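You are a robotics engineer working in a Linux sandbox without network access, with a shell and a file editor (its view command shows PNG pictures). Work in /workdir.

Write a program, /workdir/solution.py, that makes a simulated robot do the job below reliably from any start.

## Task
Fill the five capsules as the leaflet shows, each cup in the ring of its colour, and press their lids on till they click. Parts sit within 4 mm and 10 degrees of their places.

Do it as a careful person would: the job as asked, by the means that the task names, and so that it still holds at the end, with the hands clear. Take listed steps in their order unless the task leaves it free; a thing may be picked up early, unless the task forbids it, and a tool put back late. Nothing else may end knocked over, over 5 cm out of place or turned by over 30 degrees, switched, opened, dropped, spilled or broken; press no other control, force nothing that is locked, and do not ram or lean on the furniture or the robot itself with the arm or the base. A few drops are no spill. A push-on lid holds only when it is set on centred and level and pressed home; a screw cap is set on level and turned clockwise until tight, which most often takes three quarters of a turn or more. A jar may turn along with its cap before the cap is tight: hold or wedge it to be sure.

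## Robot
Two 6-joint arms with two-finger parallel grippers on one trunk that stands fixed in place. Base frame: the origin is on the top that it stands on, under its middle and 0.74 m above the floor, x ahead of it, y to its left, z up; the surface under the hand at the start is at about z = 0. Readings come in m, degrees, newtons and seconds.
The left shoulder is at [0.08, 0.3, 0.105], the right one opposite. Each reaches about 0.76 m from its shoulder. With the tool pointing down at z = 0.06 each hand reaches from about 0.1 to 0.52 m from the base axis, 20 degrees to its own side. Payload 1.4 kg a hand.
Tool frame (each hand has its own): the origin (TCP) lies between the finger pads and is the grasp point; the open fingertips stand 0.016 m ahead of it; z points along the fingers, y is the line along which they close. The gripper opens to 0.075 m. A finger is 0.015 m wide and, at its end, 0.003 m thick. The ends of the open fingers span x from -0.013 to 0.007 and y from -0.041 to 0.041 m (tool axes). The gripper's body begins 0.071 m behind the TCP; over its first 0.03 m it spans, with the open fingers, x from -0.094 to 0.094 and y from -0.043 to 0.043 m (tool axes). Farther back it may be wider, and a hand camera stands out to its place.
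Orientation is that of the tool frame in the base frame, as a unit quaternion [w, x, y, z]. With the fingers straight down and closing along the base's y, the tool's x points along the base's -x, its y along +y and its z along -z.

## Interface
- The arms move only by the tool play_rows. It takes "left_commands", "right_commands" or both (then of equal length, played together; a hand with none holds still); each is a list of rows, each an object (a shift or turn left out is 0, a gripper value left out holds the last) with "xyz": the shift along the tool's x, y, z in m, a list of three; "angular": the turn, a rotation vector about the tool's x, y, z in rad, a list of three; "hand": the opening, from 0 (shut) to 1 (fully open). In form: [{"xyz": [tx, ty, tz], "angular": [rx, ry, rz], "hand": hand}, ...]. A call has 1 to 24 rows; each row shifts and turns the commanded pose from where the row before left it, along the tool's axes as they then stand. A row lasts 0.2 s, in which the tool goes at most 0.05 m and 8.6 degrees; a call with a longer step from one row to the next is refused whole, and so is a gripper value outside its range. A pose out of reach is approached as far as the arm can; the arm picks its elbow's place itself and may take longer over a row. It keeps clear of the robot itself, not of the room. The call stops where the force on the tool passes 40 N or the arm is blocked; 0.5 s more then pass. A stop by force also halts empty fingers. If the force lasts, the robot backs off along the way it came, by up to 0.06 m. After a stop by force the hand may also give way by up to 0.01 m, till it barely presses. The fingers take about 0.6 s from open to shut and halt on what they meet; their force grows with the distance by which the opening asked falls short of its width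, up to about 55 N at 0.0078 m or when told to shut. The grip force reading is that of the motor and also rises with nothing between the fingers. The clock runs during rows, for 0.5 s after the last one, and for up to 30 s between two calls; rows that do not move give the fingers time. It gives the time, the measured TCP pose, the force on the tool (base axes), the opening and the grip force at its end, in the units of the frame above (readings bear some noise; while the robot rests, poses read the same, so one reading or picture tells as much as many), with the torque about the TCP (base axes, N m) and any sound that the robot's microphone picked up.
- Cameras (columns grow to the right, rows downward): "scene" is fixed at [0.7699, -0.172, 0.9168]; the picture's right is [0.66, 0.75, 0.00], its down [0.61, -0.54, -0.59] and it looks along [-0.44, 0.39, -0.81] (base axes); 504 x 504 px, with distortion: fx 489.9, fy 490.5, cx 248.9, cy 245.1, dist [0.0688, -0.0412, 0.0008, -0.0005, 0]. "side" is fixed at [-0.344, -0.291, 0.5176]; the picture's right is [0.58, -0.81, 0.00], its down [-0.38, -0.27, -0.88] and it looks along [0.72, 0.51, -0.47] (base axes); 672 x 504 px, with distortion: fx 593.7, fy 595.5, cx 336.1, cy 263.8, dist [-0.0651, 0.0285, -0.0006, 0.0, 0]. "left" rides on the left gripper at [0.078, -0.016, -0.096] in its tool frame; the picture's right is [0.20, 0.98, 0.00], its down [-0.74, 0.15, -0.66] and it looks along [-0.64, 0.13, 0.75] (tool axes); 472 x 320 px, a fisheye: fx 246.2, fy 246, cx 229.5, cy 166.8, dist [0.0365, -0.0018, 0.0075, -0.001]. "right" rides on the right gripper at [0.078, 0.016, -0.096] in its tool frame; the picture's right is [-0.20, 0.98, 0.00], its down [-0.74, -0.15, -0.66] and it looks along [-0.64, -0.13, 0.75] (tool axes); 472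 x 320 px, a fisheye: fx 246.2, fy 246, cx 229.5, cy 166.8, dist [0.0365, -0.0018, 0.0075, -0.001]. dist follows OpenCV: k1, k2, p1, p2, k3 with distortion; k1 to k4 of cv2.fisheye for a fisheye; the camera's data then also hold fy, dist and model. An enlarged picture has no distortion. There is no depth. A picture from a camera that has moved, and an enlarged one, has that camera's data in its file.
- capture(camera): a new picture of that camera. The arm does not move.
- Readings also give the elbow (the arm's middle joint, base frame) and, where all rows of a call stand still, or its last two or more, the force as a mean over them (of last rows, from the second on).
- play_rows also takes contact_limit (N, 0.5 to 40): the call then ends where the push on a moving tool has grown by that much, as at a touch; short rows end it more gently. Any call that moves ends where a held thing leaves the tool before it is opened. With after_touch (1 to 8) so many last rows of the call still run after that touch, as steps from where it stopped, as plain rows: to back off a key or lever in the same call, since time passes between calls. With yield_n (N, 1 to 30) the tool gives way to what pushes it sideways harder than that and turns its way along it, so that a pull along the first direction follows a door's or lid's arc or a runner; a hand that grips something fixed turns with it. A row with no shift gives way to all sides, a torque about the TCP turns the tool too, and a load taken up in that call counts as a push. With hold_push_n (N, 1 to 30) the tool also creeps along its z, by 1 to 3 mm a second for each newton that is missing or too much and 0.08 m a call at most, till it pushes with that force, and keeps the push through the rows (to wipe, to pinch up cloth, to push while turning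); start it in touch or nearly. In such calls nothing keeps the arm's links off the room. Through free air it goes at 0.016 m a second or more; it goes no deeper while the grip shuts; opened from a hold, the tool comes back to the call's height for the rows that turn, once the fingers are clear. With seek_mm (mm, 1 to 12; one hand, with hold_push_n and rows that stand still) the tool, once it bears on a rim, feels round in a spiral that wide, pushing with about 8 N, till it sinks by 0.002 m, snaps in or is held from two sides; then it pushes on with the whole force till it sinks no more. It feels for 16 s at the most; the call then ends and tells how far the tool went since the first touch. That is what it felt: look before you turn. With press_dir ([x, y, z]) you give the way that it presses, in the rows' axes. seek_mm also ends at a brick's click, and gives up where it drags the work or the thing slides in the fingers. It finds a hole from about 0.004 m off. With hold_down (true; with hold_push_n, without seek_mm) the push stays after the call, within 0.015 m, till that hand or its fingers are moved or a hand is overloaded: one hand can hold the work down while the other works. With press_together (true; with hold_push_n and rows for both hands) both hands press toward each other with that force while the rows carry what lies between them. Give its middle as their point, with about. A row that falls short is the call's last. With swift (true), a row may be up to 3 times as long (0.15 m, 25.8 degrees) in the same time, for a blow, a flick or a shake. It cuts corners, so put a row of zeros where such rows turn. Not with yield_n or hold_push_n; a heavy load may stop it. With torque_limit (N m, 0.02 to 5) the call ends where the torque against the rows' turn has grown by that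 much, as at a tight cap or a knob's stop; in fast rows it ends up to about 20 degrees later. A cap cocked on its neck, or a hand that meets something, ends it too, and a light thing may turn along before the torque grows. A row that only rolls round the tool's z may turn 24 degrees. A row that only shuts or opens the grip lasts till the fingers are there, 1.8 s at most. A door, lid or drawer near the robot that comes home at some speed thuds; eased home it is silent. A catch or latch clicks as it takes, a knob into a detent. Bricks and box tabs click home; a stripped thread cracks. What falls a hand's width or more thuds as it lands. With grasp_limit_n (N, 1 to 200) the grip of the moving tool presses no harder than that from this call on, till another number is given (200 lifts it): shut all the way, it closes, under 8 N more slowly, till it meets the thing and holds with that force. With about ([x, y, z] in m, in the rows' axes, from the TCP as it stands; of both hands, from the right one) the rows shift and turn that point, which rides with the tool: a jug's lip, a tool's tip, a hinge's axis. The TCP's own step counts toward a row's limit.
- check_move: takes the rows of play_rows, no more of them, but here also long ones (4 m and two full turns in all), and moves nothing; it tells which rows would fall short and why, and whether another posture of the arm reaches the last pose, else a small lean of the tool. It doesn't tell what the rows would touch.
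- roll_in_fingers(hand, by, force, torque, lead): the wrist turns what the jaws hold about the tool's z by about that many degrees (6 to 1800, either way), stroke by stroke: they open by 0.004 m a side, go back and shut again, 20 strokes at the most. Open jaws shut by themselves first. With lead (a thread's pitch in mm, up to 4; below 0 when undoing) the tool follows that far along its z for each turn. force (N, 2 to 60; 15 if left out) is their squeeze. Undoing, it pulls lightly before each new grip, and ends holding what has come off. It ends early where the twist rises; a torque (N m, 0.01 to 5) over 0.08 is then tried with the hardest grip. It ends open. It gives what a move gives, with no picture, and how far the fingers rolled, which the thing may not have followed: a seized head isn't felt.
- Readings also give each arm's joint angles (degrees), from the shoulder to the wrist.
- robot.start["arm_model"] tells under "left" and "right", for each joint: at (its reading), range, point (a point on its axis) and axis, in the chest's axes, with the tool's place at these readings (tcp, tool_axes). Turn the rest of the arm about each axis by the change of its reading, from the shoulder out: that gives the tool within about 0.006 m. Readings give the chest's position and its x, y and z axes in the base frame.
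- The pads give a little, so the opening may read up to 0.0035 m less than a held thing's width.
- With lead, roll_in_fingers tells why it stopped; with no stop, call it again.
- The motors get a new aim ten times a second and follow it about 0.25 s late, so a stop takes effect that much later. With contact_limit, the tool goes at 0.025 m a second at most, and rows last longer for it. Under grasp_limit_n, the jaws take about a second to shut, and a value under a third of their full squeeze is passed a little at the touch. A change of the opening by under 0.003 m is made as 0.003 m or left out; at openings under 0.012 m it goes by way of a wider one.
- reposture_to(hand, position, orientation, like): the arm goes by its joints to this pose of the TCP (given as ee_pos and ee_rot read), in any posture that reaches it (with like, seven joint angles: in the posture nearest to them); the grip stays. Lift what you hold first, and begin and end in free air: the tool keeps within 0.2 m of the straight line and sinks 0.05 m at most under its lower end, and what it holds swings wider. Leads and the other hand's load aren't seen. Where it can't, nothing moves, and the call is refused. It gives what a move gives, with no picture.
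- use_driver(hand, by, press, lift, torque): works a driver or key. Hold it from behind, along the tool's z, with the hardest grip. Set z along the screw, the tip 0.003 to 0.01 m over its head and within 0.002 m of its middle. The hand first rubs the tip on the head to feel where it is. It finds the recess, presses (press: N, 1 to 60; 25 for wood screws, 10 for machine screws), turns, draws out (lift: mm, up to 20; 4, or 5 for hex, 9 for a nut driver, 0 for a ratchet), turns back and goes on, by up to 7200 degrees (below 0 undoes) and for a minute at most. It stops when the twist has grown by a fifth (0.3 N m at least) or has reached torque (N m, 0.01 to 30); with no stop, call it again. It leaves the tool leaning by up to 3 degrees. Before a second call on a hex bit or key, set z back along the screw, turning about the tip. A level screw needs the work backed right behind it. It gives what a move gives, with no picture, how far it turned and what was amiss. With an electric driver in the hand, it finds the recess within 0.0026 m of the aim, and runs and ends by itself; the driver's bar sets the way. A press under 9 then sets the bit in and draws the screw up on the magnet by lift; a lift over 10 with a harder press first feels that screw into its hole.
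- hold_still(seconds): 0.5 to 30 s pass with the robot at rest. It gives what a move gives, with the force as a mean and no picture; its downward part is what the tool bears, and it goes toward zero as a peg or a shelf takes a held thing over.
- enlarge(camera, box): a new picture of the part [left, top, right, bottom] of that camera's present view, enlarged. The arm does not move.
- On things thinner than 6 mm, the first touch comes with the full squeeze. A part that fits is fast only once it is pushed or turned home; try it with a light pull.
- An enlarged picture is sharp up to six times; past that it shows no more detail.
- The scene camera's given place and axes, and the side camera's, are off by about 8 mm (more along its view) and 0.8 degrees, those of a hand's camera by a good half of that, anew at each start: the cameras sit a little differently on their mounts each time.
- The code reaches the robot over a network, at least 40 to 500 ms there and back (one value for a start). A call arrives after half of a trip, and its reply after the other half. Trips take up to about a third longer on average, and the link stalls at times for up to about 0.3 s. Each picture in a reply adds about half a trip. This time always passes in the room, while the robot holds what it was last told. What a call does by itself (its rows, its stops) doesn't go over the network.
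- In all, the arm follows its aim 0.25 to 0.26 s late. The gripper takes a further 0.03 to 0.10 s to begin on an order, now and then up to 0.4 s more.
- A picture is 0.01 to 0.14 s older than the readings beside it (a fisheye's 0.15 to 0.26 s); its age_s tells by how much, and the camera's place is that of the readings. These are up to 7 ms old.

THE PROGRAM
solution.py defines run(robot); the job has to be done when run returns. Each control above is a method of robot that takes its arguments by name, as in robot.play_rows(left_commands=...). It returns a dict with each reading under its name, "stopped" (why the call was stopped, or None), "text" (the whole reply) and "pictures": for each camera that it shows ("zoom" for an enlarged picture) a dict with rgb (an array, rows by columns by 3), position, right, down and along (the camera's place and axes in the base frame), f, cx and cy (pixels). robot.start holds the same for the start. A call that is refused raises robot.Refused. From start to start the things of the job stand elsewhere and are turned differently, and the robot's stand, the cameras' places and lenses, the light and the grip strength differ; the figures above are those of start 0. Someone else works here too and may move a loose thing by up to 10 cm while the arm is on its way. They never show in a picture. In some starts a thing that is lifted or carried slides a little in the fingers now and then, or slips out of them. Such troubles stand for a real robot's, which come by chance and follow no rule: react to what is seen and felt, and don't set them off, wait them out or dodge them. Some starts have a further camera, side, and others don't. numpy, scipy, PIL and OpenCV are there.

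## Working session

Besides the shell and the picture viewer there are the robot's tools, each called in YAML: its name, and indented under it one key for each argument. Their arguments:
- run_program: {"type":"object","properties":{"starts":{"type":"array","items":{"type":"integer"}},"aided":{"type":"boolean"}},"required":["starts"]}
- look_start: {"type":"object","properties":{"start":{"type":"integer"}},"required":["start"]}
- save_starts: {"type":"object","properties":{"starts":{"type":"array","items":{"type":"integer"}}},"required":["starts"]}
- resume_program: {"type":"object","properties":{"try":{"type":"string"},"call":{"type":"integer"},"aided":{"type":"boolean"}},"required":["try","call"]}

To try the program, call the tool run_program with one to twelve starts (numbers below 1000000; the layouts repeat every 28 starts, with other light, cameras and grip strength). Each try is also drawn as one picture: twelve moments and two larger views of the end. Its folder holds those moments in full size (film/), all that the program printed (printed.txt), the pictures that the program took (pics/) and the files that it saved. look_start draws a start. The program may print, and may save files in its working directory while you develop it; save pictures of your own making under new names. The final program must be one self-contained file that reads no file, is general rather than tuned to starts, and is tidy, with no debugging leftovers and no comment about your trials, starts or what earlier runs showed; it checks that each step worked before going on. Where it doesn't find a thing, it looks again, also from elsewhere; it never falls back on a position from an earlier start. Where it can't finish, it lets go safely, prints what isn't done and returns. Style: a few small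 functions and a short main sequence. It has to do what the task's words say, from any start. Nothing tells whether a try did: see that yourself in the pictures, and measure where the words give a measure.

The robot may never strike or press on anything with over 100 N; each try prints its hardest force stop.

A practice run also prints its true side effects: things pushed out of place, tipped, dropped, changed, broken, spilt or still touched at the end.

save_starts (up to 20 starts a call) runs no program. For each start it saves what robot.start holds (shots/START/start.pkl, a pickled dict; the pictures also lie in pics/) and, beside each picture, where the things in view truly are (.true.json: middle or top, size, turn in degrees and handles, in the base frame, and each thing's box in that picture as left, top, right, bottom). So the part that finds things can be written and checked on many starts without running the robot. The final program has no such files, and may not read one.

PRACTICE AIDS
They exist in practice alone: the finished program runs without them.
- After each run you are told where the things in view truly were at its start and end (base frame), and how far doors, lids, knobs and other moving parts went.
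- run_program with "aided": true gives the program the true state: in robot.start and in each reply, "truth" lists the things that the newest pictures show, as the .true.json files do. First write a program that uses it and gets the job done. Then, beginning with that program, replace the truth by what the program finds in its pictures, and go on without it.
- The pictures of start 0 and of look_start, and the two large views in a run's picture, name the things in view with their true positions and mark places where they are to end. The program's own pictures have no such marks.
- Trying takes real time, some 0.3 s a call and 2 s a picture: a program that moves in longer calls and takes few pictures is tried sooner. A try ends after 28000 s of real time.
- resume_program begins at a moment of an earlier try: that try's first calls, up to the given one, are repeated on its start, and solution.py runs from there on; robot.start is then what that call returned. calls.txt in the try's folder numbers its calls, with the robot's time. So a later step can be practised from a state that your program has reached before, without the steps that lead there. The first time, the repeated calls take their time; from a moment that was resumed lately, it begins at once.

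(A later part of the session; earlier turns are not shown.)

```bash
cd /workdir && ls && cat p1_vision.py
```

```text
ba.py
dbg.py
dev.py
fingfit.py
fr.py
lib0.py
main.py
mk.sh
mont.py
mounts.pkl
old
p1_vision.py
p2_arm.py
p3_job.py
pics
poses.pkl
replay.py
runs
shapefit.py
sheet.py
shots
solution.py
start0
t4.py
t5.py
t6.py
t7.py
t8.py
t9.py
v
vis0.py
"""Fill the five capsules as the leaflet shows: cups into rings, toys into cups, lids pressed on.

The left arm does the job. Its readings are some degrees off, so every move is guided by its hand
camera: outline models of the parts are fitted to each picture, which tells both where the parts
are and where the fingers truly are. Shapes are given in mm, all else in m and degrees.
"""
import itertools
from dataclasses import dataclass

import cv2
import numpy as np
from scipy.spatial.transform import Rotation

LEAFLET = {'pink': 'die', 'blue': 'car', 'green': 'duck', 'yellow': 'ball', 'red': 'star'}
MM = 0.001
BOARD, PLATE = 0.006, 0.0288          # heights of the board's top and of the holder's plate
CUP_FLOOR, LID_SEAT = 0.0024, 0.0243   # above a cup's foot
FULL_OPENING = 0.075


# ---------------------------------------------------------------- geometry

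def turn(vector):
    return cv2.Rodrigues(np.asarray(vector, float))[0]


def turn_of(matrix):
    return Rotation.from_matrix(matrix[:3, :3]).as_rotvec()


def about_z(degrees):
    return turn([0, 0, np.radians(degrees)])


def pose_of(position, axes=np.eye(3)):
    pose = np.eye(4)
    pose[:3, :3], pose[:3, 3] = axes, position
    return pose


def nudged(pose, step, pivot=None):
    """The pose shifted by step[:3] and turned by step[3:] about the pivot, in the outer axes."""
    pivot = pose[:3, 3] if pivot is None else pivot
    rotation = turn(step[3:])
    return pose_of(pivot + step[:3] + rotation @ (pose[:3, 3] - pivot), rotation @ pose[:3, :3])


def difference(to, origin):
    """The step that nudges one pose into another."""
    return np.r_[to[:3, 3] - origin[:3, 3], turn_of(to[:3, :3] @ origin[:3, :3].T)]


def raised(pose, height):
    return nudged(pose, np.array([0, 0, height, 0, 0, 0]))


def placed(pose, points):
    return points @ pose[:3, :3].T + pose[:3, 3]


def yaw_of(pose):
    return np.degrees(np.arctan2(pose[1, 0], pose[0, 0]))


def wrapped(degrees, period=360):
    return (degrees + period / 2) % period - period / 2


def spread(xy, z, tilt, yaw):
    """How far a pose may be off, from mm and degrees."""
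    return np.r_[np.array([xy, xy, z]) * MM, np.radians([tilt, tilt, yaw])]


# ---------------------------------------------------------------- shapes of the parts

def lathe(profile, at=(0, 0, 0), squash=1, count=40):
    angle = np.linspace(0, 2 * np.pi, count, endpoint=False)
    return np.vstack([np.c_[r * np.cos(angle), squash * r * np.sin(angle), np.full(count, z)]
                      for r, z in profile]) + at


def sphere(radius, at):
    return lathe([(radius * np.sin(a), radius * np.cos(a)) for a in np.linspace(0, np.pi, 14)], at, count=28)


def block(size, at, rounding=1.0):
    corners = np.array([(x, y, z) for x in (-1, 1) for y in (-1, 1) for z in (-1, 1)])
    facets = np.maximum(corners[1:], 0) / np.linalg.norm(np.maximum(corners[1:], 0), axis=1)[:, None]
    return (corners[:, None] * (np.array(size) / 2 + rounding * (facets - 1))).reshape(-1, 3) + at


def star_point(degrees):
    corners = [(x, y, z) for x, y in ((0, 0), (3.9, 5.4), (0, 13.1), (-3.9, 5.4)) for z in (0, 14.3)]
    return np.array(corners) @ about_z(degrees).T


@dataclass
class Shape:
    parts: list                 # (kind of edge, corners of a convex piece)
    radius: float
    height: float
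    symmetry: float = 0         # the turn after which it looks the same; 0 if round
    width: float = 0            # between the fingers
    grip: tuple = (0, 0, 0)     # where the middle between the fingertips goes
    headings: tuple = tuple(range(0, 360, 15))
    drop: float = 0             # height from which it is let go, as the fingers don't fit deeper into a cup
    lowest: float = -1          # the outline below this height is too faint to use


SHAPES = {
    'ring': Shape([('rim', lathe([(28.36, 0), (28.36, 12.2)])), ('hole', lathe([(24.52, 0)])),
                   ('hole', lathe([(24.52, 11)]))], 28.4, 12.2),
    'cup': Shape([('rim', lathe([(14, 0), (19, 2), (22.5, 6), (23.92, 13), (23.92, 24.3)])),
                  ('rim', lathe([(21.5, 24.3), (21.5, 27.7), (20.5, 29)])), ('mouth', lathe([(18.83, 29)]))],
                 24, 29, width=48, grip=(0, 0, 17), lowest=10.5),
    'lid': Shape([('shell', lathe([(24.1, 0.5), (24.04, 12.2), (23.4, 15), (22.1, 17.4), (20.2, 19.6), (17.6, 21.4),
                                   (14.5, 23), (10.9, 24.3), (7.2, 25.2), (3.5, 25.8), (0, 26.05)]))],
                 24, 26, width=48, grip=(0, 0, 5)),
    'ball': Shape([('rim', sphere(11.88, (0, 0, 11.7)))], 12, 23.6, width=24, grip=(0, 0, 8.5), drop=15),
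    'die': Shape([('rim', block((18.2, 18.2, 18.3), (0, 0, 9.15), 2.1))],
                 11, 18.3, 90, 18, (0, 0, 12), (0, 90, 180, 270), 6),
    'car': Shape([('rim', block((24.4, 12, 6.5), (0, 0, 7.15))), ('rim', block((13.4, 11.3, 8.3), (-2.1, 0, 12.15)))],
                 12, 16.3, 360, 15, (0, 0, 10), (0, 180), 5),
    'duck': Shape([('rim', lathe([(8.2, 0), (11.8, 6.5), (8.6, 12.3)], (-0.4, 0, 0), 0.77, 20)),
                   ('rim', sphere(5.84, (4.7, 0, 17.1)))], 11, 23, 360, 12, (3.5, 0, 14), (0, 180), 5),
    'star': Shape([('rim', star_point(72 * k)) for k in range(5)],
                  12, 14.3, 72, 25, (0, 0, 8.5), tuple(range(0, 360, 36)), 17),
}
TOY_COLOURS = {'ball': 'orange', 'die': 'white', 'car': 'red', 'duck': 'yellow', 'star': 'purple'}
HUES = {'red': (-4.5, 13, .45), 'orange': (14, 28, .72), 'yellow': (38, 57, .5), 'green': (62, 150, .25),
        'blue': (218, 256, .3), 'purple': (258, 305, .42), 'pink': (-42, -4.5, .25), 'wood': (18, 38, .22)}


def finger_shape(opening):
    """Both fingers in the tool frame; a level is (distance from the tip, back edge, thickness)."""
    levels = [(0, -5.4, 2.5), (24, -25, 6.8), (55, -50, 26), (70, -60, 34)]
    corners = [[(x, opening / MM / 2 + 0.24 + y, 16 - up) for x in (7, back) for y in (0, thick)]
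               for up, back, thick in levels]
    return Shape([('rim', np.array(a + b) * (1, side, 1)) for side in (-1, 1) for a, b in zip(corners, corners[1:])],
                 0, 0)


@dataclass(eq=False)
class Thing:
    name: str
    colour: str
    shape: Shape
    floor: float = BOARD
    pose: np.ndarray = None     # of the middle of its foot; None while its place isn't known
    match: float = 0            # share of its outline that the last picture confirmed
    cover: float = 0            # share of its outline along which its colour was seen
    shown: float = 0            # share of its outline that wasn't hidden in it

    @property
    def position(self):
        return self.pose[:3, 3]


# ---------------------------------------------------------------- pictures

def sample(image, pixels):
    pixels = pixels.astype(np.float32)
    return cv2.remap(image, pixels[..., 0], pixels[..., 1], cv2.INTER_LINEAR, borderMode=cv2.BORDER_CONSTANT)


class View:
    """An enlarged picture of the hand camera, with a mask for each colour and the camera's pose."""

    def __init__(self, shot, white):
        self.image = cv2.GaussianBlur(shot['rgb'].astype(np.float32), (0, 0), 0.8) / np.float32(255 * white)
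        hue, saturation, value = cv2.split(cv2.cvtColor(self.image, cv2.COLOR_RGB2HSV))
        masks = {name: ((hue - low) % 360 < high - low) & (saturation > least) & (value > .04)
                 for name, (low, high, least) in HUES.items()}
        masks['white'] = (saturation < .27) & (value > .13)
        masks['milky'] = masks['white'] & (value > .3) & (self.image[..., 2] > 1.05 * self.image[..., 0])
        masks['dark'] = (saturation < .45) & (value < .27)
        self.masks = {name: mask.astype(np.float32) for name, mask in masks.items()}
        self.size, self.focal, self.centre = len(value), shot['f'], np.array([shot['cx'], shot['cy']])
        axes = np.array([shot['right'], shot['down'], shot['along']]).T
        self.pose = pose_of(shot['position'], turn(turn_of(axes)))
        self.fingers = []

    def local(self, points):
        return (points - self.pose[:3, 3]) @ self.pose[:3, :3]

    def project(self, points):
        local = self.local(points)
        return local[..., :2] / np.maximum(local[..., 2:], 0.02) * self.focal + self.centre


def white_of(rgb):
    """The colour of grey in a picture of the grey fingers."""
    pixels = cv2.blur(rgb.astype(np.float32), (5, 5)).reshape(-1, 3) + 1
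    shade = pixels.mean(1)
    tint = pixels / shade[:, None]
    fingers = np.median(tint[shade < np.percentile(shade, 12)], axis=0)
    return np.median(tint[np.abs(tint - fingers).max(1) < 0.06], axis=0)


def within(polygon, pixels, margin):
    side = np.roll(polygon, -1, 0) - polygon
    normal = side[:, ::-1] * (1, -1) / (np.linalg.norm(side, axis=1)[:, None] + 1e-9)
    return (pixels @ normal.T - (polygon * normal).sum(1)).max(1) < margin


def silhouettes(view, thing):
    """For each piece of a thing: its kind of edge and its corners round the outline, in space and in pixels."""
    pieces = []
    for edge, corners in thing.shape.parts:
        points = placed(thing.pose, corners * MM)
        pixels = view.project(points)
        order = cv2.convexHull(pixels.astype(np.float32), returnPoints=False)[:, 0]
        pieces.append((edge, points[order], pixels[order]))
    return pieces


def distance_map(view, things):
    """For each pixel, how far off the nearest thing is; one sees on into a cup's mouth."""
    nearest = np.full((view.size, view.size), 9, np.float32)
    for thing in things + view.fingers:
        layer, distance = np.full_like(nearest, 9), 0 if thing in view.fingers else distance_to(view, thing)
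        for edge, _, pixels in silhouettes(view, thing):
            polygon = np.int32(pixels.round())
            cv2.fillConvexPoly(layer, polygon, {'hole': 9, 'mouth': distance + 0.02}.get(edge, distance))
            if edge in ('rim', 'shell'):
                cv2.polylines(layer, [polygon], True, distance, 9 if distance == 0 else 5)
        np.minimum(nearest, layer, out=nearest)
    return nearest


def distance_to(view, thing):
    middle = thing.position + (0, 0, thing.shape.height * MM / 2)
    return float(np.linalg.norm(view.local(middle))) + (0.03 if thing.shape is SHAPES['ring'] else 0)


def in_view(view, thing):
    depth = view.local(thing.position)[2]
    return depth > 0.05 and np.abs(view.project(thing.position) - view.size / 2).max() < view.size / 2 + 12 / depth


def outline(view, thing, nearest):
    """Visible points along a thing's outline, as a list of (kind of edge, points, normals away from its colour)."""
    pieces, visible, whole = silhouettes(view, thing), [], 0
    for edge, corners, polygon in pieces:
        side = np.roll(polygon, -1, 0) - polygon
        length = np.linalg.norm(side, axis=1) + 1e-9
        run = np.r_[0, np.cumsum(length)]
        along = np.arange(1, run[-1], np.clip(run[-1] / 80, 2.5, 8))
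        k = np.searchsorted(run, along) - 1
        points = corners[k] + ((along - run[k]) / length[k])[:, None] * (np.roll(corners, -1, 0) - corners)[k]
        normals = (side[:, ::-1] * (1, -1) / length[:, None])[k] * (-1 if edge in ('hole', 'mouth') else 1)
        pixels = view.project(points)
        keep = (points - thing.position) @ thing.pose[:3, 2] > thing.shape.lowest * MM
        for other_edge, _, other in pieces:
            if other is not polygon and other_edge == edge:
                keep &= within(other, pixels, -0.5) if edge == 'hole' else ~within(other, pixels, 0.5)
        whole += keep.sum()
        column, row = np.clip(pixels, 0, view.size - 1).astype(int).T
        keep &= np.abs(pixels - view.size / 2).max(1) < view.size / 2 - 8
        keep &= nearest[row, column] > distance_to(view, thing) - 0.001
        if keep.any():
            visible.append((edge, points[keep], normals[keep]))
    thing.shown = sum(len(points) for _, points, _ in visible) / max(whole, 1)
    return visible


def find_edges(view, colour, edge, points, normals, reach):
    """How many pixels along each normal the colour's edge truly lies (nan where there is none),
    and whether the colour is there on the inner and on the outer side."""
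    band = int(round(3 * MM * view.focal / view.local(points)[:, 2].mean())) if edge == 'shell' else 0
    steps, count = np.arange(-2 * reach - 12 - band, 2 * reach + 7) / 2, 4 * reach + 1
    line = view.project(points)[:, None] + steps[:, None] * normals[:, None]
    across = (normals[:, ::-1] * (-1.2, 1.2))[:, None]
    shade, mask = sum(sample(view.image, line + k * across) for k in (-1, 0, 1)) / 3, sample(view.masks[colour], line)
    inside, outside = np.maximum(mask[:, 6:6 + count], 0.7 * mask[:, :count]), mask[:, -count:]
    outer, inner = shade[:, 14:-4], shade[:, 10:-8]
    change = (outer - inner) / (0.04 + (outer + inner).mean(2, keepdims=True) / 2)
    if edge == 'mouth':
        strength = 1.7 * np.maximum(-change.mean(2), 0)
        inside, outside = np.maximum(inside, outside), 0 * outside
        score = strength * inside
    else:
        contrast = np.linalg.norm(change, axis=2)
        strength = contrast[:, band:]
        score = strength + contrast[:, :count] / 2 if band else strength
        score = score * inside * (1 - outside * (0.5 if band else 1))
    rows, best = np.arange(len(points)), np.clip(score.argmax(1), 1, count - 2)
    for _ in range(2 if band else 1):
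        here = strength[rows, best]
        best = np.clip(best + (strength[rows, best + 1] > here) - (strength[rows, best - 1] > here), 1, count - 2)
    before, peak, after = (strength[rows, best + k] for k in (-1, 0, 1))
    offset = best / 2 - reach + (before - after) / 4 / np.minimum(before - 2 * peak + after, -1e-6)
    offset[(peak < np.maximum(before, after)) | (peak < 0.09) | (score.max(1) < 0.07)] = np.nan
    return offset, inside[:, 2 * reach] > 0.5, outside[:, 2 * reach] > 0.5


EDGE_WEIGHT = 0.2


def fit(view, spreads, camera_spread, scenery=(), reaches=(10, 10, 6, 6, 4, 3, 3), axes=np.eye(3)):
    """Move the camera and the things (keys of spreads) till their outlines lie on the picture's edges."""
    things = list(spreads)
    prior = 1 / np.concatenate([spreads[thing] for thing in things] + [camera_spread]) ** 2
    total, pivot = np.zeros(len(prior)), placed(view.pose, np.array([0, 0, 0.125]))
    nearest = distance_map(view, list(scenery))
    for reach in reaches:
        curvature, pull = np.diag(prior), -prior * total
        for k, thing in enumerate(things):
            slots, counts = np.r_[6 * k:6 * k + 6, -6:0], np.array([0, 0, 0, 1e-6])
            for edge, points, normals in outline(view, thing, nearest):
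                offset, inside, outside = find_edges(view, thing.colour, edge, points, normals, reach)
                weight = np.nan_to_num(EDGE_WEIGHT / (1 + (4 * offset / reach) ** 2))
                local = view.local(points)
                slope = np.c_[normals, -(normals * local[:, :2]).sum(1) / local[:, 2]] * view.focal / local[:, 2:]
                slope = slope @ view.pose[:3, :3].T
                rows = np.c_[slope @ axes, np.cross(points - thing.position, slope) @ axes,
                             -slope, -np.cross(points - pivot, slope)]
                curvature[np.ix_(slots, slots)] += rows.T @ (rows * weight[:, None])
                pull[slots] += rows.T @ (weight * np.nan_to_num(offset))
                hit = np.abs(offset) < 1.3
                counts += hit.sum(), inside.sum(), np.sum(inside & outside & ~hit), len(points)
            hits, coloured, blended, _ = counts / counts[3]
            thing.match, thing.cover = hits / max(1 - blended, 0.7), coloured
        step = np.linalg.solve(curvature, pull)
        total += step
        view.pose = nudged(view.pose, step[-6:], pivot)
        for thing, own in zip(things, step.reshape(-1, 2, 3)):
            thing.pose = nudged(thing.pose, (own @ axes.T).ravel())
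            if np.abs(own[0]).max() > 2 * MM or np.abs(step[-6:-3]).max() > 2 * MM:
                nearest = None
        nearest = distance_map(view, list(scenery)) if nearest is None else nearest


def align(view, things, reach):
    """Shift the camera sideways, by reach at most, to where the things' colours fit best."""
    span = np.linspace(-reach, reach, 25)
    shifts = np.stack(np.meshgrid(span, span, [0]), -1).reshape(-1, 1, 3)
    score, nearest = -3 * np.linalg.norm(shifts[:, 0], axis=1) / reach, distance_map(view, things)
    for thing in things:
        mask = cv2.blur(view.masks[seeking_colour(thing)], (5, 5))
        for edge, points, normals in outline(view, thing, nearest):
            if edge != 'mouth':
                pixels = view.project(points[::2] + shifts)
                score += (sample(mask, pixels - 5 * normals[::2]) - sample(mask, pixels + 5 * normals[::2])).sum(1)
    view.pose[:3, 3] -= shifts[score.argmax(), 0]


def seeking_colour(thing):
    return 'milky' if thing.shape is SHAPES['lid'] else thing.colour


def board_in(view):
    """Mask of the wooden board with all that stands on it."""
    wood = cv2.morphologyEx(np.uint8(view.masks['wood']), cv2.MORPH_OPEN, np.ones((3, 3)))
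    contours = cv2.findContours(wood, cv2.RETR_EXTERNAL, cv2.CHAIN_APPROX_SIMPLE)[0]
    mask = np.zeros(wood.shape, np.float32)
    if contours:
        cv2.fillConvexPoly(mask, cv2.convexHull(max(contours, key=cv2.contourArea)), 1)
    return mask


def likely_spots(view, thing, mask):
    """Places on a thing's floor where a patch of the mask has about its size, the likeliest first."""
    shape, cell = thing.shape, 2
    span = np.arange(-150, 151) * cell * MM
    ground = np.stack(np.meshgrid(span + view.pose[0, 3], span + view.pose[1, 3], [thing.floor]), -1)[:, :, 0]
    plan = sample(mask, view.project(ground + (0, 0, shape.height * MM / 2)))
    plan *= (view.local(ground)[..., 2] > 0.05) & (np.linalg.norm(view.local(ground), axis=2) < 0.33)
    radius = np.hypot(*np.mgrid[-24:25, -24:25]) * cell
    if shape is SHAPES['ring']:
        on, off = np.abs(radius - 26.5) < 2.5, (radius < 16) | (np.abs(radius - 40) < 3)
    else:
        on, off = radius < 0.65 * shape.radius, np.abs(radius - shape.radius - shape.height / 2 - 3) < 3
    score = cv2.filter2D(plan, -1, on / on.sum() - off / off.sum())
    score = cv2.GaussianBlur(score, (0, 0), 1.5)
    peaks = (score == cv2.dilate(score, np.ones((11, 11)))) & (score > 0.35)
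    return ground[peaks][np.argsort(-score[peaks])][:4]


FIXED = spread(1e-3, 1e-3, 1e-3, 1e-3)


def best_fit(view, thing, poses, freedom, scenery):
    """Fit a thing from each of these poses and keep the best; an earlier one wins a near tie."""
    best = (0, 0, None)
    for pose in poses:
        thing.pose = pose
        fit(view, {thing: freedom}, FIXED, scenery, (12, 8, 6, 4, 3, 3))
        if thing.shown > 0.6 and thing.match > best[0] + 0.04:
            best = (thing.match, thing.shown, thing.pose)
    thing.match, thing.shown, thing.pose = best


def turned_poses(thing, position, yaw):
    turns = sorted(np.arange(-thing.shape.symmetry / 2, thing.shape.symmetry / 2, 18), key=abs)
    return [pose_of(position, about_z(yaw + extra)) for extra in turns or [0]]


def search(view, thing, known, region, yaw):
    """Look for a thing in a region of the picture where no known thing is; its pose stays None if it isn't there."""
    free = distance_map(view, [other for other in known if other.shape is not SHAPES['ring']]) > 8
    spots = likely_spots(view, thing, view.masks[seeking_colour(thing)] * region * free)
    poses = [pose for spot in spots for pose in turned_poses(thing, spot, yaw)]
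    best_fit(view, thing, poses, spread(10, 6, 0.1, 20), known)
    if thing.match < 0.55:
        thing.pose = None
        return
    ray = thing.position - view.pose[:3, 3]
    thing.pose[:3, 3] += ray * (thing.floor - thing.position[2]) / ray[2]
```

```bash
cd /workdir && cat p2_arm.py
```

```text
# ---------------------------------------------------------------- the arm

class Trouble(Exception):
    """A step didn't work out."""


def hand_axes(heading, tilt):
    """Fingers down, leaning by tilt towards the heading; the camera is on the side away from it."""
    return about_z(heading) @ turn([0, -np.radians(tilt), 0]) @ np.diag([-1., 1, -1])


def likeness(poses, others):
    a, b = (np.array([np.r_[p[:3, 3] / 0.35, p[:3, :3].ravel() / 2.5] for p in group]) for group in (poses, others))
    return np.exp(-((a[:, None] - b) ** 2).sum(2))


class Arm:
    """The left arm, moved in the frame of the fitted parts; it learns how far its readings are off that frame."""
    JOINTS = [0, 1, 3, 4, 5, 6]
    STICTION = np.radians([0.47, 1.35, 1.1, 1.1, 1.05, 0.8])    # by which each joint trails its command
    SCATTER = np.radians([0.15, 0.15, 0.22, 0.15, 0.13, 0.13])  # with which it comes to rest
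    STIFFNESS = np.array([80, 80, 80, 10, 10, 10])            # N m per rad
    SLACK = np.radians([5, 5, 36, 5, 5, 8])                   # kept from the joints' ends and a stretched elbow

    def __init__(self, robot):
        model, chest = robot.start['arm_model']['left'], np.array(robot.start['chest position'])
        self.robot, self.reading = robot, robot.start
        self.rest = np.radians(model['at'])[self.JOINTS]
        self.limits = np.radians(model['range'])[self.JOINTS].T
        self.points = np.array(model['point'])[self.JOINTS] + chest
        self.axes = np.array([axis / np.linalg.norm(axis) for axis in np.array(model['axis'])[self.JOINTS]])
        self.rest_pose = pose_of(model['tcp'] + chest, turn(turn_of(np.array(model['tool_axes']).T)))
        self.command = self.goal = self.read_pose()
        self.lag, self.sag = self.STICTION.copy(), np.zeros(6)
        self.backlash, self.slop = np.zeros(6), np.zeros(6)   # the gears' play, and where in it each joint stands
        self.seen_at, self.errors, self.weights = [], [], None

    def read_pose(self):
        w, x, y, z = self.reading['left_ee_rot']
        return pose_of(self.reading['left_ee_pos'], Rotation.from_quat([x, y, z, w]).as_matrix())

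    def motors(self):
        return self.inverse(self.read_pose(), np.radians(self.reading['left_joint angles'])[self.JOINTS])[0]

    def joints(self):
        return self.motors() + self.slop

    def with_slop(self, read_pose):
        return nudged(read_pose, self.forward(self.motors())[1] @ self.slop)

    @property
    def pose(self):
        return nudged(self.with_slop(self.read_pose()), self.error_at(self.goal))

    @property
    def opening(self):
        return self.reading['left_opening']

    def learn(self, true_pose, read_pose):
        self.goal = true_pose
        self.seen_at.append(true_pose)
        self.errors.append(difference(true_pose, self.with_slop(read_pose)))
        kernel = 1 + likeness(self.seen_at, self.seen_at)
        self.weights = np.linalg.solve(kernel + 0.02 * np.eye(len(kernel)), self.errors)

    def error_at(self, pose):
        """A smooth fit to all errors seen so far, which passes through the last one."""
        if not self.errors:
            return np.zeros(6)
        alike = likeness([pose, self.seen_at[-1]], self.seen_at)
        there, last = (1 + alike) @ self.weights
        return there + (self.errors[-1] - last) * alike[0, -1] ** 6

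    def as_read(self, pose):
        return nudged(pose, -self.error_at(pose))

    def forward(self, joints):
        """The tool's pose and its Jacobian."""
        chain, axes, points = np.eye(4), [], []
        for axis, point, angle in zip(self.axes, self.points, joints - self.rest):
            axes.append(chain[:3, :3] @ axis)
            points.append(placed(chain, point))
            chain = chain @ nudged(np.eye(4), np.r_[0, 0, 0, axis * angle], point)
        pose = chain @ self.rest_pose
        return pose, np.c_[np.cross(axes, pose[:3, 3] - points), axes].T

    def inverse(self, pose, joints):
        """The joints that come nearest to a pose, and by how much they miss it."""
        scale = np.array([1, 1, 1, 0.2, 0.2, 0.2])
        for _ in range(30):
            reached, jacobian = self.forward(joints)
            miss, jacobian = difference(pose, reached) * scale, jacobian * scale[:, None]
            if np.linalg.norm(miss) < 1e-5:
                break
            step = np.linalg.solve(jacobian.T @ jacobian + 1e-5 * np.eye(6), jacobian.T @ miss)
            joints = np.clip(joints + step * min(1, 0.4 / np.abs(step).max()), *self.limits)
        return joints, np.linalg.norm(miss)

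    def reaches(self, pose):
        joints, miss = self.inverse(self.as_read(pose), self.rest)
        slack = np.minimum(joints - self.limits[0], self.limits[1] - joints)
        return miss < MM and np.all(slack > self.SLACK)

    def azimuth(self, position):
        return bearing(position - self.points[0])

    def within_reach(self, pose):
        """The pose, leant outward as far as the arm needs to get there."""
        axis = about_z(self.azimuth(pose[:3, 3])) @ [0, -1, 0]
        for lean in range(0, 40, 3):
            leant = nudged(pose, np.r_[0, 0, 0, axis * np.radians(lean)])
            if self.reaches(leant):
                return leant
        raise Trouble('that is out of reach')

    def play(self, commands, **options):
        """Take the commanded pose through these poses, then let the arm come to rest."""
        rows = []
        for command in commands:
            step = difference(command, self.command)
            count = steps_for(step, 0.045, 8)
            for _ in range(count):
                shift, angular = step.reshape(2, 3) @ self.command[:3, :3] / count
                rows.append({'xyz': shift.tolist(), 'angular': angular.tolist()})
                self.command = nudged(self.command, step / count)
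        for first in range(0, len(rows), 24):
            self.reading = self.robot.play_rows(left_commands=rows[first:first + 24], **options)
            if self.reading['stopped']:
                reason = self.reading['stopped']
                self.anchor()
                raise Trouble(reason)

    def anchor(self):
        """Make the place where the arm stands its commanded one; rows alone let the command drift."""
        self.command = self.forward(self.motors() + self.sag)[0]
        self.reading = self.robot.reposture_to(
            hand='left', position=self.command[:3, 3].tolist(), like=self.reading['left_joint angles'],
            orientation=np.roll(Rotation.from_matrix(self.command[:3, :3]).as_quat(), 1).tolist())

    def follow(self, path, free=True):
        """Go through these joint angles, commanding each joint ahead by as much as it trails, then slacken."""
        start, way, commands = self.joints(), np.zeros(6), []
        for joints, after in zip([start] + path, path):
            way = np.where(np.abs(after - joints) > np.radians(0.02), np.sign(after - joints), way)
            commands += [] if commands else [joints + 0.7 * way * self.lag]
            commands.append(after + way * (self.lag + self.backlash / 2))
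        commands += [commands[-1], commands[-1], path[-1]]
        self.play([self.forward(np.clip(joints + self.sag, *self.limits))[0] for joints in commands])
        linked = start if len(path) == 1 else path[-1] - way * np.minimum(np.abs(path[-1] - path[-3:][0]), 0.02)
        self.slop = np.clip(linked - self.motors(), -self.backlash / 2, self.backlash / 2)
        if free:
            short = np.clip(path[-1] + way * self.backlash / 2 - self.motors(), -0.015, 0.015) * np.abs(way)
            self.sag += 0.15 * short
            self.lag = np.clip(self.lag + 0.1 * short * way, self.STICTION / 2, self.STICTION * 2)

    def go(self, *goals, pace=0.03, free=True):
        """Move along straight lines; free is false if the hand may meet something."""
        path, here = [self.joints()], self.with_slop(self.read_pose())
        for goal in goals:
            step = difference(self.as_read(goal), here)
            count = steps_for(step, pace, 6)
            for share in [*np.arange(1, count) / count, *([1 - 0.3 / count] if goal is goals[-1] else []), 1]:
                path.append(self.inverse(nudged(here, step * share), path[-1])[0])
            here = nudged(here, step)
        self.goal = goals[-1]
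        self.follow(path[1:], free)

    def trim(self, goal, free=True):
        """A small move; joints that would add more scatter than they mend are left where they stick."""
        joints, miss = self.joints(), weighed(goal, difference(goal, self.pose))
        jacobian, options = weighed(goal, self.forward(joints)[1]), []
        for used in itertools.product((0, 1), repeat=6):
            step = np.linalg.lstsq(jacobian * used, miss, rcond=1e-6)[0]
            scatter = np.sum((jacobian * self.SCATTER * used) ** 2)
            options.append((np.sum((jacobian @ step - miss) ** 2) + scatter, step))
        self.goal = goal
        step = min(options, key=lambda option: option[0])[1]
        count = steps_for(miss * (1, 1, 1, 0, 0, 0), 0.003, 1)
        if step.any():
            self.follow([joints + step * (k + 1) / count for k in range(count)], free)

    def settle(self, goal, tolerance):
        """Go to a pose near by, and trim till the readings say that the arm is there."""
        if distance(goal, self.pose) > 5 * MM:
            self.go(goal, pace=0.01)
        for _ in range(4):
            if distance(goal, self.pose) > tolerance:
                self.trim(goal)

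    def press(self, pose, point, forces):
        """Stand at a pose and bear straight down on a point, with one of these forces after the other."""
        joints = self.inverse(self.as_read(pose), self.joints())[0]
        torque = self.forward(joints)[1].T @ np.r_[0, 0, -1, np.cross(point - pose[:3, 3], [0, 0, -1])]
        lead = self.sag + np.sign(torque) * self.lag * (0, 1, 1, 0, 0, 0)
        self.goal = pose
        self.play([self.forward(joints + lead + torque * force / self.STIFFNESS)[0] for force in forces])

    def grip(self, opening, force=20):
        rows = [{'hand': float(min(opening / FULL_OPENING, 1))}, {}]
        self.reading = self.robot.play_rows(left_commands=rows, grasp_limit_n=force)


def steps_for(step, shift, degrees):
    return max(1, int(np.ceil(max(np.linalg.norm(step[:3]) / shift, np.degrees(np.linalg.norm(step[3:])) / degrees))))


def weighed(tool, step):
    """A step of the tool as a shift at the fingertips, its height and its turn counting less."""
    shift = step[:3] + np.cross(step[3:], 0.02 * tool[:3, 2], axis=0)
    return np.diag([1, 1, 0.6, 0.03, 0.03, 0.02]) @ np.concatenate([shift, step[3:]])


def distance(tool, other):
    return np.linalg.norm(weighed(tool, difference(tool, other)))
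```

```bash
cd /workdir && cat p3_job.py
```

```text
# ---------------------------------------------------------------- finding the parts

CLOSE_BOX, WIDE_BOX, FINGER_BOX = [101, 0, 361, 260], [76, 0, 396, 320], [131, 50, 331, 250]
TRAVEL_HEIGHT = 0.13


class Cell:
    """The arm, its camera and what is known of the parts."""

    def __init__(self, robot):
        self.robot, self.arm = robot, Arm(robot)
        self.rings = {colour: Thing(f'{colour} ring', colour, SHAPES['ring'], PLATE) for colour in LEAFLET}
        self.cups = {colour: Thing(f'{colour} cup', colour, SHAPES['cup']) for colour in LEAFLET}
        self.toys = {colour: Thing(toy, TOY_COLOURS[toy], SHAPES[toy]) for colour, toy in LEAFLET.items()}
        self.lids = [Thing('lid', 'white', SHAPES['lid']) for _ in LEAFLET]
        self.things = [*self.rings.values(), *self.cups.values(), *self.lids, *self.toys.values()]
        self.held = self.hold = self.white = self.mount = self.told_mount = None

    def shot(self, box):
        return self.robot.enlarge(camera='left', box=box)['pictures']['zoom']

    def around_shoulder(self, azimuth, height):
        centre = self.arm.points[0] * (1, 1, 0)
        return pose_of(centre + about_z(azimuth) @ (0.3, 0, height), hand_axes(azimuth, 0))

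    def calibrate(self):
        """Find the camera's colour cast, and its place on the hand by the outline of the fingers."""
        for azimuth in (30, 45, 15):
            self.arm.go(self.around_shoulder(azimuth, 0.12))
            shot = self.shot(FINGER_BOX)
            self.white = white_of(shot['rgb'])
            view = View(shot, self.white)
            view.pose = self.told_mount = np.linalg.inv(self.arm.read_pose()) @ view.pose
            tips = Thing('fingertips', 'dark', Shape(finger_shape(self.arm.opening).parts[::3], 0, 0), pose=np.eye(4))
            fit(view, {tips: FIXED}, spread(8, 8, 0.5, 0.5), reaches=(60, 60, 40, 40, 20, 20, 10, 10, 6, 4, 3, 3))
            self.mount = view.pose
            if tips.match > 0.75:
                return
        raise Trouble("the fingers can't be made out in the hand camera")

    def view(self, box=CLOSE_BOX):
        """A new picture, with the camera where it is expected, and the tool's pose as read at that moment."""
        view = View(self.shot(box), self.white)
        read = view.pose @ np.linalg.inv(self.told_mount)
        view.pose = nudged(read, self.arm.error_at(self.arm.goal)) @ self.mount
        self.attach(view)
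        return view, read

    def attach(self, view):
        """Put the fingers, and what they hold, where the view's camera has them."""
        tool = view.pose @ np.linalg.inv(self.mount)
        view.fingers = [Thing('fingers', 'dark', finger_shape(self.arm.opening), pose=tool)]
        if self.held:
            self.held.pose = tool @ self.hold
            view.fingers.append(self.held)

    def standing(self):
        return [thing for thing in self.things if thing.pose is not None and thing is not self.held]

    def holder_yaw(self):
        left, right = self.rings['green'].pose, self.rings['blue'].pose
        return 0 if left is None or right is None else bearing(right[:3, 3] - left[:3, 3])

    def look(self):
        """Take a picture and bring the hand's pose and those of the parts in view up to date."""
        view, read = self.view()
        known = [thing for thing in self.standing() if in_view(view, thing)]
        if known:
            self.register(view, known)
        found = self.search_missing(view, known)
        spreads = {thing: spread(10 if thing in found else 1.5, 0.1, 0.1, 8) for thing in known}
        before = [thing.pose for thing in known]
        fit(view, spreads, spread(4, 4, 1, 1), known)
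        self.attach(view)
        for thing, pose in zip(known, before):
            thing.pose = thing.pose if thing.match > 0.4 else pose
        if any(thing.match > 0.5 and thing.shown > 0.3 for thing in known):
            self.arm.learn(view.fingers[0].pose, read)
        if self.held:
            self.follow_held(view)
        return view

    def register(self, view, known):
        """Fit the camera to the known things, and forget the place of those that are no longer there."""
        expected = view.pose
        for reach in (0.02, 0.04):
            view.pose = expected.copy()
            align(view, known, reach)
            self.attach(view)
            fit(view, dict.fromkeys(known, spread(0.2, 0.1, 0.1, 1)), spread(6, 6, 1.5, 1.5), known, (16, 12, 8))
            self.attach(view)
            fit(view, dict.fromkeys(known, spread(1, 0.1, 0.1, 5)), spread(4, 4, 1, 1), known, (8, 6, 4))
            self.attach(view)
            if sum(thing.match * thing.shown for thing in known) > 0.4 * sum(thing.shown for thing in known):
                break
        for thing in [thing for thing in known if thing.shown > 0.6 and thing.match < 0.3 and thing.cover < 0.6]:
            thing.pose = None
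            known.remove(thing)

    def search_missing(self, view, known):
        found, board = [], board_in(view)
        for thing in self.things:
            if thing.pose is None:
                search(view, thing, known, board, self.holder_yaw())
                if thing.pose is not None:
                    found.append(thing)
                    known.append(thing)
        return found

    def follow_held(self, view):
        """Refit the held thing, which may have slid; the picture tells little about its distance."""
        thing, view.fingers = self.held, view.fingers[:1]
        depth = 0.6 if thing.shape.radius > 20 else 0.2
        fit(view, {thing: spread(3, depth, 1.5, 1.5)}, FIXED, (), (14, 10, 6, 4, 3, 3), view.pose[:3, :3])
        if thing.match > 0.4:
            self.hold = np.linalg.inv(view.fingers[0].pose) @ thing.pose

    def find_board(self):
        """Points along the middle of the board, from a sweep of wide pictures."""
        ground = np.stack(np.meshgrid(np.arange(-0.1, 0.8, 0.005), np.arange(-0.45, 0.9, 0.005), [BOARD]), -1)[:, :, 0]
        wood = np.zeros(ground.shape[:2], bool)
        for azimuth in (10, -30, -70):
            self.arm.go(self.around_shoulder(azimuth, 0.16))
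            view, _ = self.view(WIDE_BOX)
            wood |= (sample(view.masks['wood'], view.project(ground)) > 0.5) & (view.local(ground)[..., 2] > 0.05)
        count, labels, stats, _ = cv2.connectedComponentsWithStats(np.uint8(wood))
        if count < 2:
            raise Trouble("the board isn't in sight")
        points = ground[labels == 1 + stats[1:, cv2.CC_STAT_AREA].argmax()]
        middle = points.mean(0)
        axis = np.linalg.svd(points - middle, full_matrices=False)[2][0]
        first, last = np.percentile((points - middle) @ axis, [8, 92])
        spots = [middle + axis * along for along in np.linspace(first, last, int((last - first) / 0.11) + 2)]
        return spots if self.arm.azimuth(spots[0]) < self.arm.azimuth(spots[-1]) else spots[::-1]

    def look_at(self, spot):
        heading = self.arm.azimuth(spot)
        self.arm.go(self.arm.within_reach(pose_of([*spot[:2], TRAVEL_HEIGHT], hand_axes(heading, 8))))
        return self.look()

    def measure_backlash(self):
        """Come to one pose from both sides and see how the hand's true place differs."""
        arm = self.arm
        joints, loose = arm.joints(), [0, 3, 4, 5]
        for side in (1, -1):
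            arm.follow([joints + np.radians(side * offset) for offset in (1, 2, 2, 1, 0.4, 0)])
            self.look()
        scale = np.array([1, 1, 1, 0.3, 0.3, 0.3])
        jacobian, gap = arm.forward(joints)[1] * scale[:, None], (arm.errors[-2] - arm.errors[-1]) * scale
        arm.backlash[loose] = np.clip(np.linalg.lstsq(jacobian[:, loose], gap)[0], 0, np.radians(0.8))

    def survey(self):
        self.spots = self.find_board()
        for spot in self.spots:
            self.look_at(spot)

    # ------------------------------------------------------------ handling

    def clearance(self, tool, opening, apart_from):
        """The least gap between the fingers or the camera at this pose and the things that stand around."""
        side = opening / MM / 2
        fingers = [(x, y * (side + thick), 16 - up) for y in (-1, 1)
                   for up, back, thick in ((0, -5, 3), (12, -15, 5), (24, -25, 7)) for x in (7, back / 2, back)]
        points = placed(tool, np.array(fingers + [(94, y, -80) for y in (-40, -16, 10)]) * MM)
        gaps = [np.maximum(np.linalg.norm((points - thing.position)[:, :2], axis=1) - thing.shape.radius * MM,
                           points[:, 2] - thing.position[2] - thing.shape.height * MM).min()
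                for thing in self.standing() if thing not in apart_from and thing.floor == BOARD]
        return min(gaps + [1])

    def plan_grasp(self, thing, goal):
        """The tool's pose in the thing's frame: within reach at both ends, clear of neighbours, facing outward."""
        shape, options = thing.shape, []
        for heading in shape.headings:
            for tilt in range(12 if shape.radius > 20 else 20, 40, 3):
                axes = hand_axes(heading, tilt)
                grasp = pose_of((shape.grip - axes @ (0.8, 0, 16)) * MM, axes)
                off = abs(wrapped(yaw_of(thing.pose) + heading - self.arm.azimuth(thing.position)))
                gap = self.clearance(thing.pose @ grasp, open_width(thing), [thing])
                options.append((off / 8 + tilt + 4 * max(0, 7 - gap / MM), grasp))
        for _, grasp in sorted(options, key=lambda option: option[0]):
            ends = [thing.pose @ grasp] + ([goal @ grasp] if shape.symmetry else [])
            if all(self.arm.reaches(raised(end, up)) for end in ends for up in (0.025, 0)):
                return grasp
        raise Trouble(f"the {thing.name} can't be reached")

    def travel(self, target, height=TRAVEL_HEIGHT):
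        """Up, across and to above a pose."""
        self.arm.anchor()
        here = self.arm.pose
        stops = [here] if np.linalg.norm(difference(target, here)[:2]) > 0.02 and here[2, 3] < height - 0.015 else []
        self.arm.go(*[self.arm.within_reach(raised(pose, height - pose[2, 3])) for pose in stops + [target]])

    def steer(self, target, tolerance, looks=3):
        """Go to a pose given as a function of what is seen, looking and correcting till the hand is there."""
        for _ in range(looks):
            self.arm.settle(target(), tolerance)
            self.look()
            if distance(target(), self.arm.pose) < 1.3 * tolerance:
                return True
        return False

    def pick(self, thing, goal):
        self.arm.grip(open_width(thing))
        self.travel(thing.pose @ self.plan_grasp(thing, goal))
        self.look()
        grasp = self.plan_grasp(thing, goal)
        above = (thing.shape.height - thing.shape.grip[2] + 8) * MM
        self.steer(lambda: raised(thing.pose @ grasp, above), 2 * MM)
        self.steer(lambda: thing.pose @ grasp, 1.2 * MM)
        self.arm.grip(0, GRIP_FORCE)
        self.look()
        self.held, self.hold = thing, np.linalg.inv(self.arm.pose) @ thing.pose

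    def carry(self, goal, above):
        """Bring the held thing to stand over its goal; returns the function that gives the tool's pose there."""
        def tool(height):
            pose = goal()
            if not self.held.shape.symmetry:
                pose = pose_of(pose[:3, 3], about_z(self.arm.azimuth(pose[:3, 3]) + 180 - yaw_of(np.linalg.inv(self.hold))))
            return raised(pose, height) @ np.linalg.inv(self.hold)
        self.travel(tool(0))
        self.look()
        self.steer(lambda: tool(above), 1 * MM, 4)
        return tool

    def release(self, opening, floor):
        thing = self.held
        self.arm.grip(opening)
        self.held, thing.floor = None, floor
        thing.pose = pose_of([*thing.position[:2], floor], about_z(yaw_of(thing.pose)))
        self.arm.go(raised(self.arm.pose, 0.035), pace=0.012)


GRIP_FORCE = 15


def bearing(vector):
    return np.degrees(np.arctan2(vector[1], vector[0]))


def open_width(thing):
    return (thing.shape.width + 11) * MM


def set_cup(cell, colour):
    cup, ring = cell.cups[colour], cell.rings[colour]
    cell.pick(cup, ring.pose)
    tool = cell.carry(lambda: ring.pose, 0.012)
    cell.steer(lambda: tool(0.0005), 1.5 * MM, 1)
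    cell.release(0.056, PLATE)
    cell.look()
```

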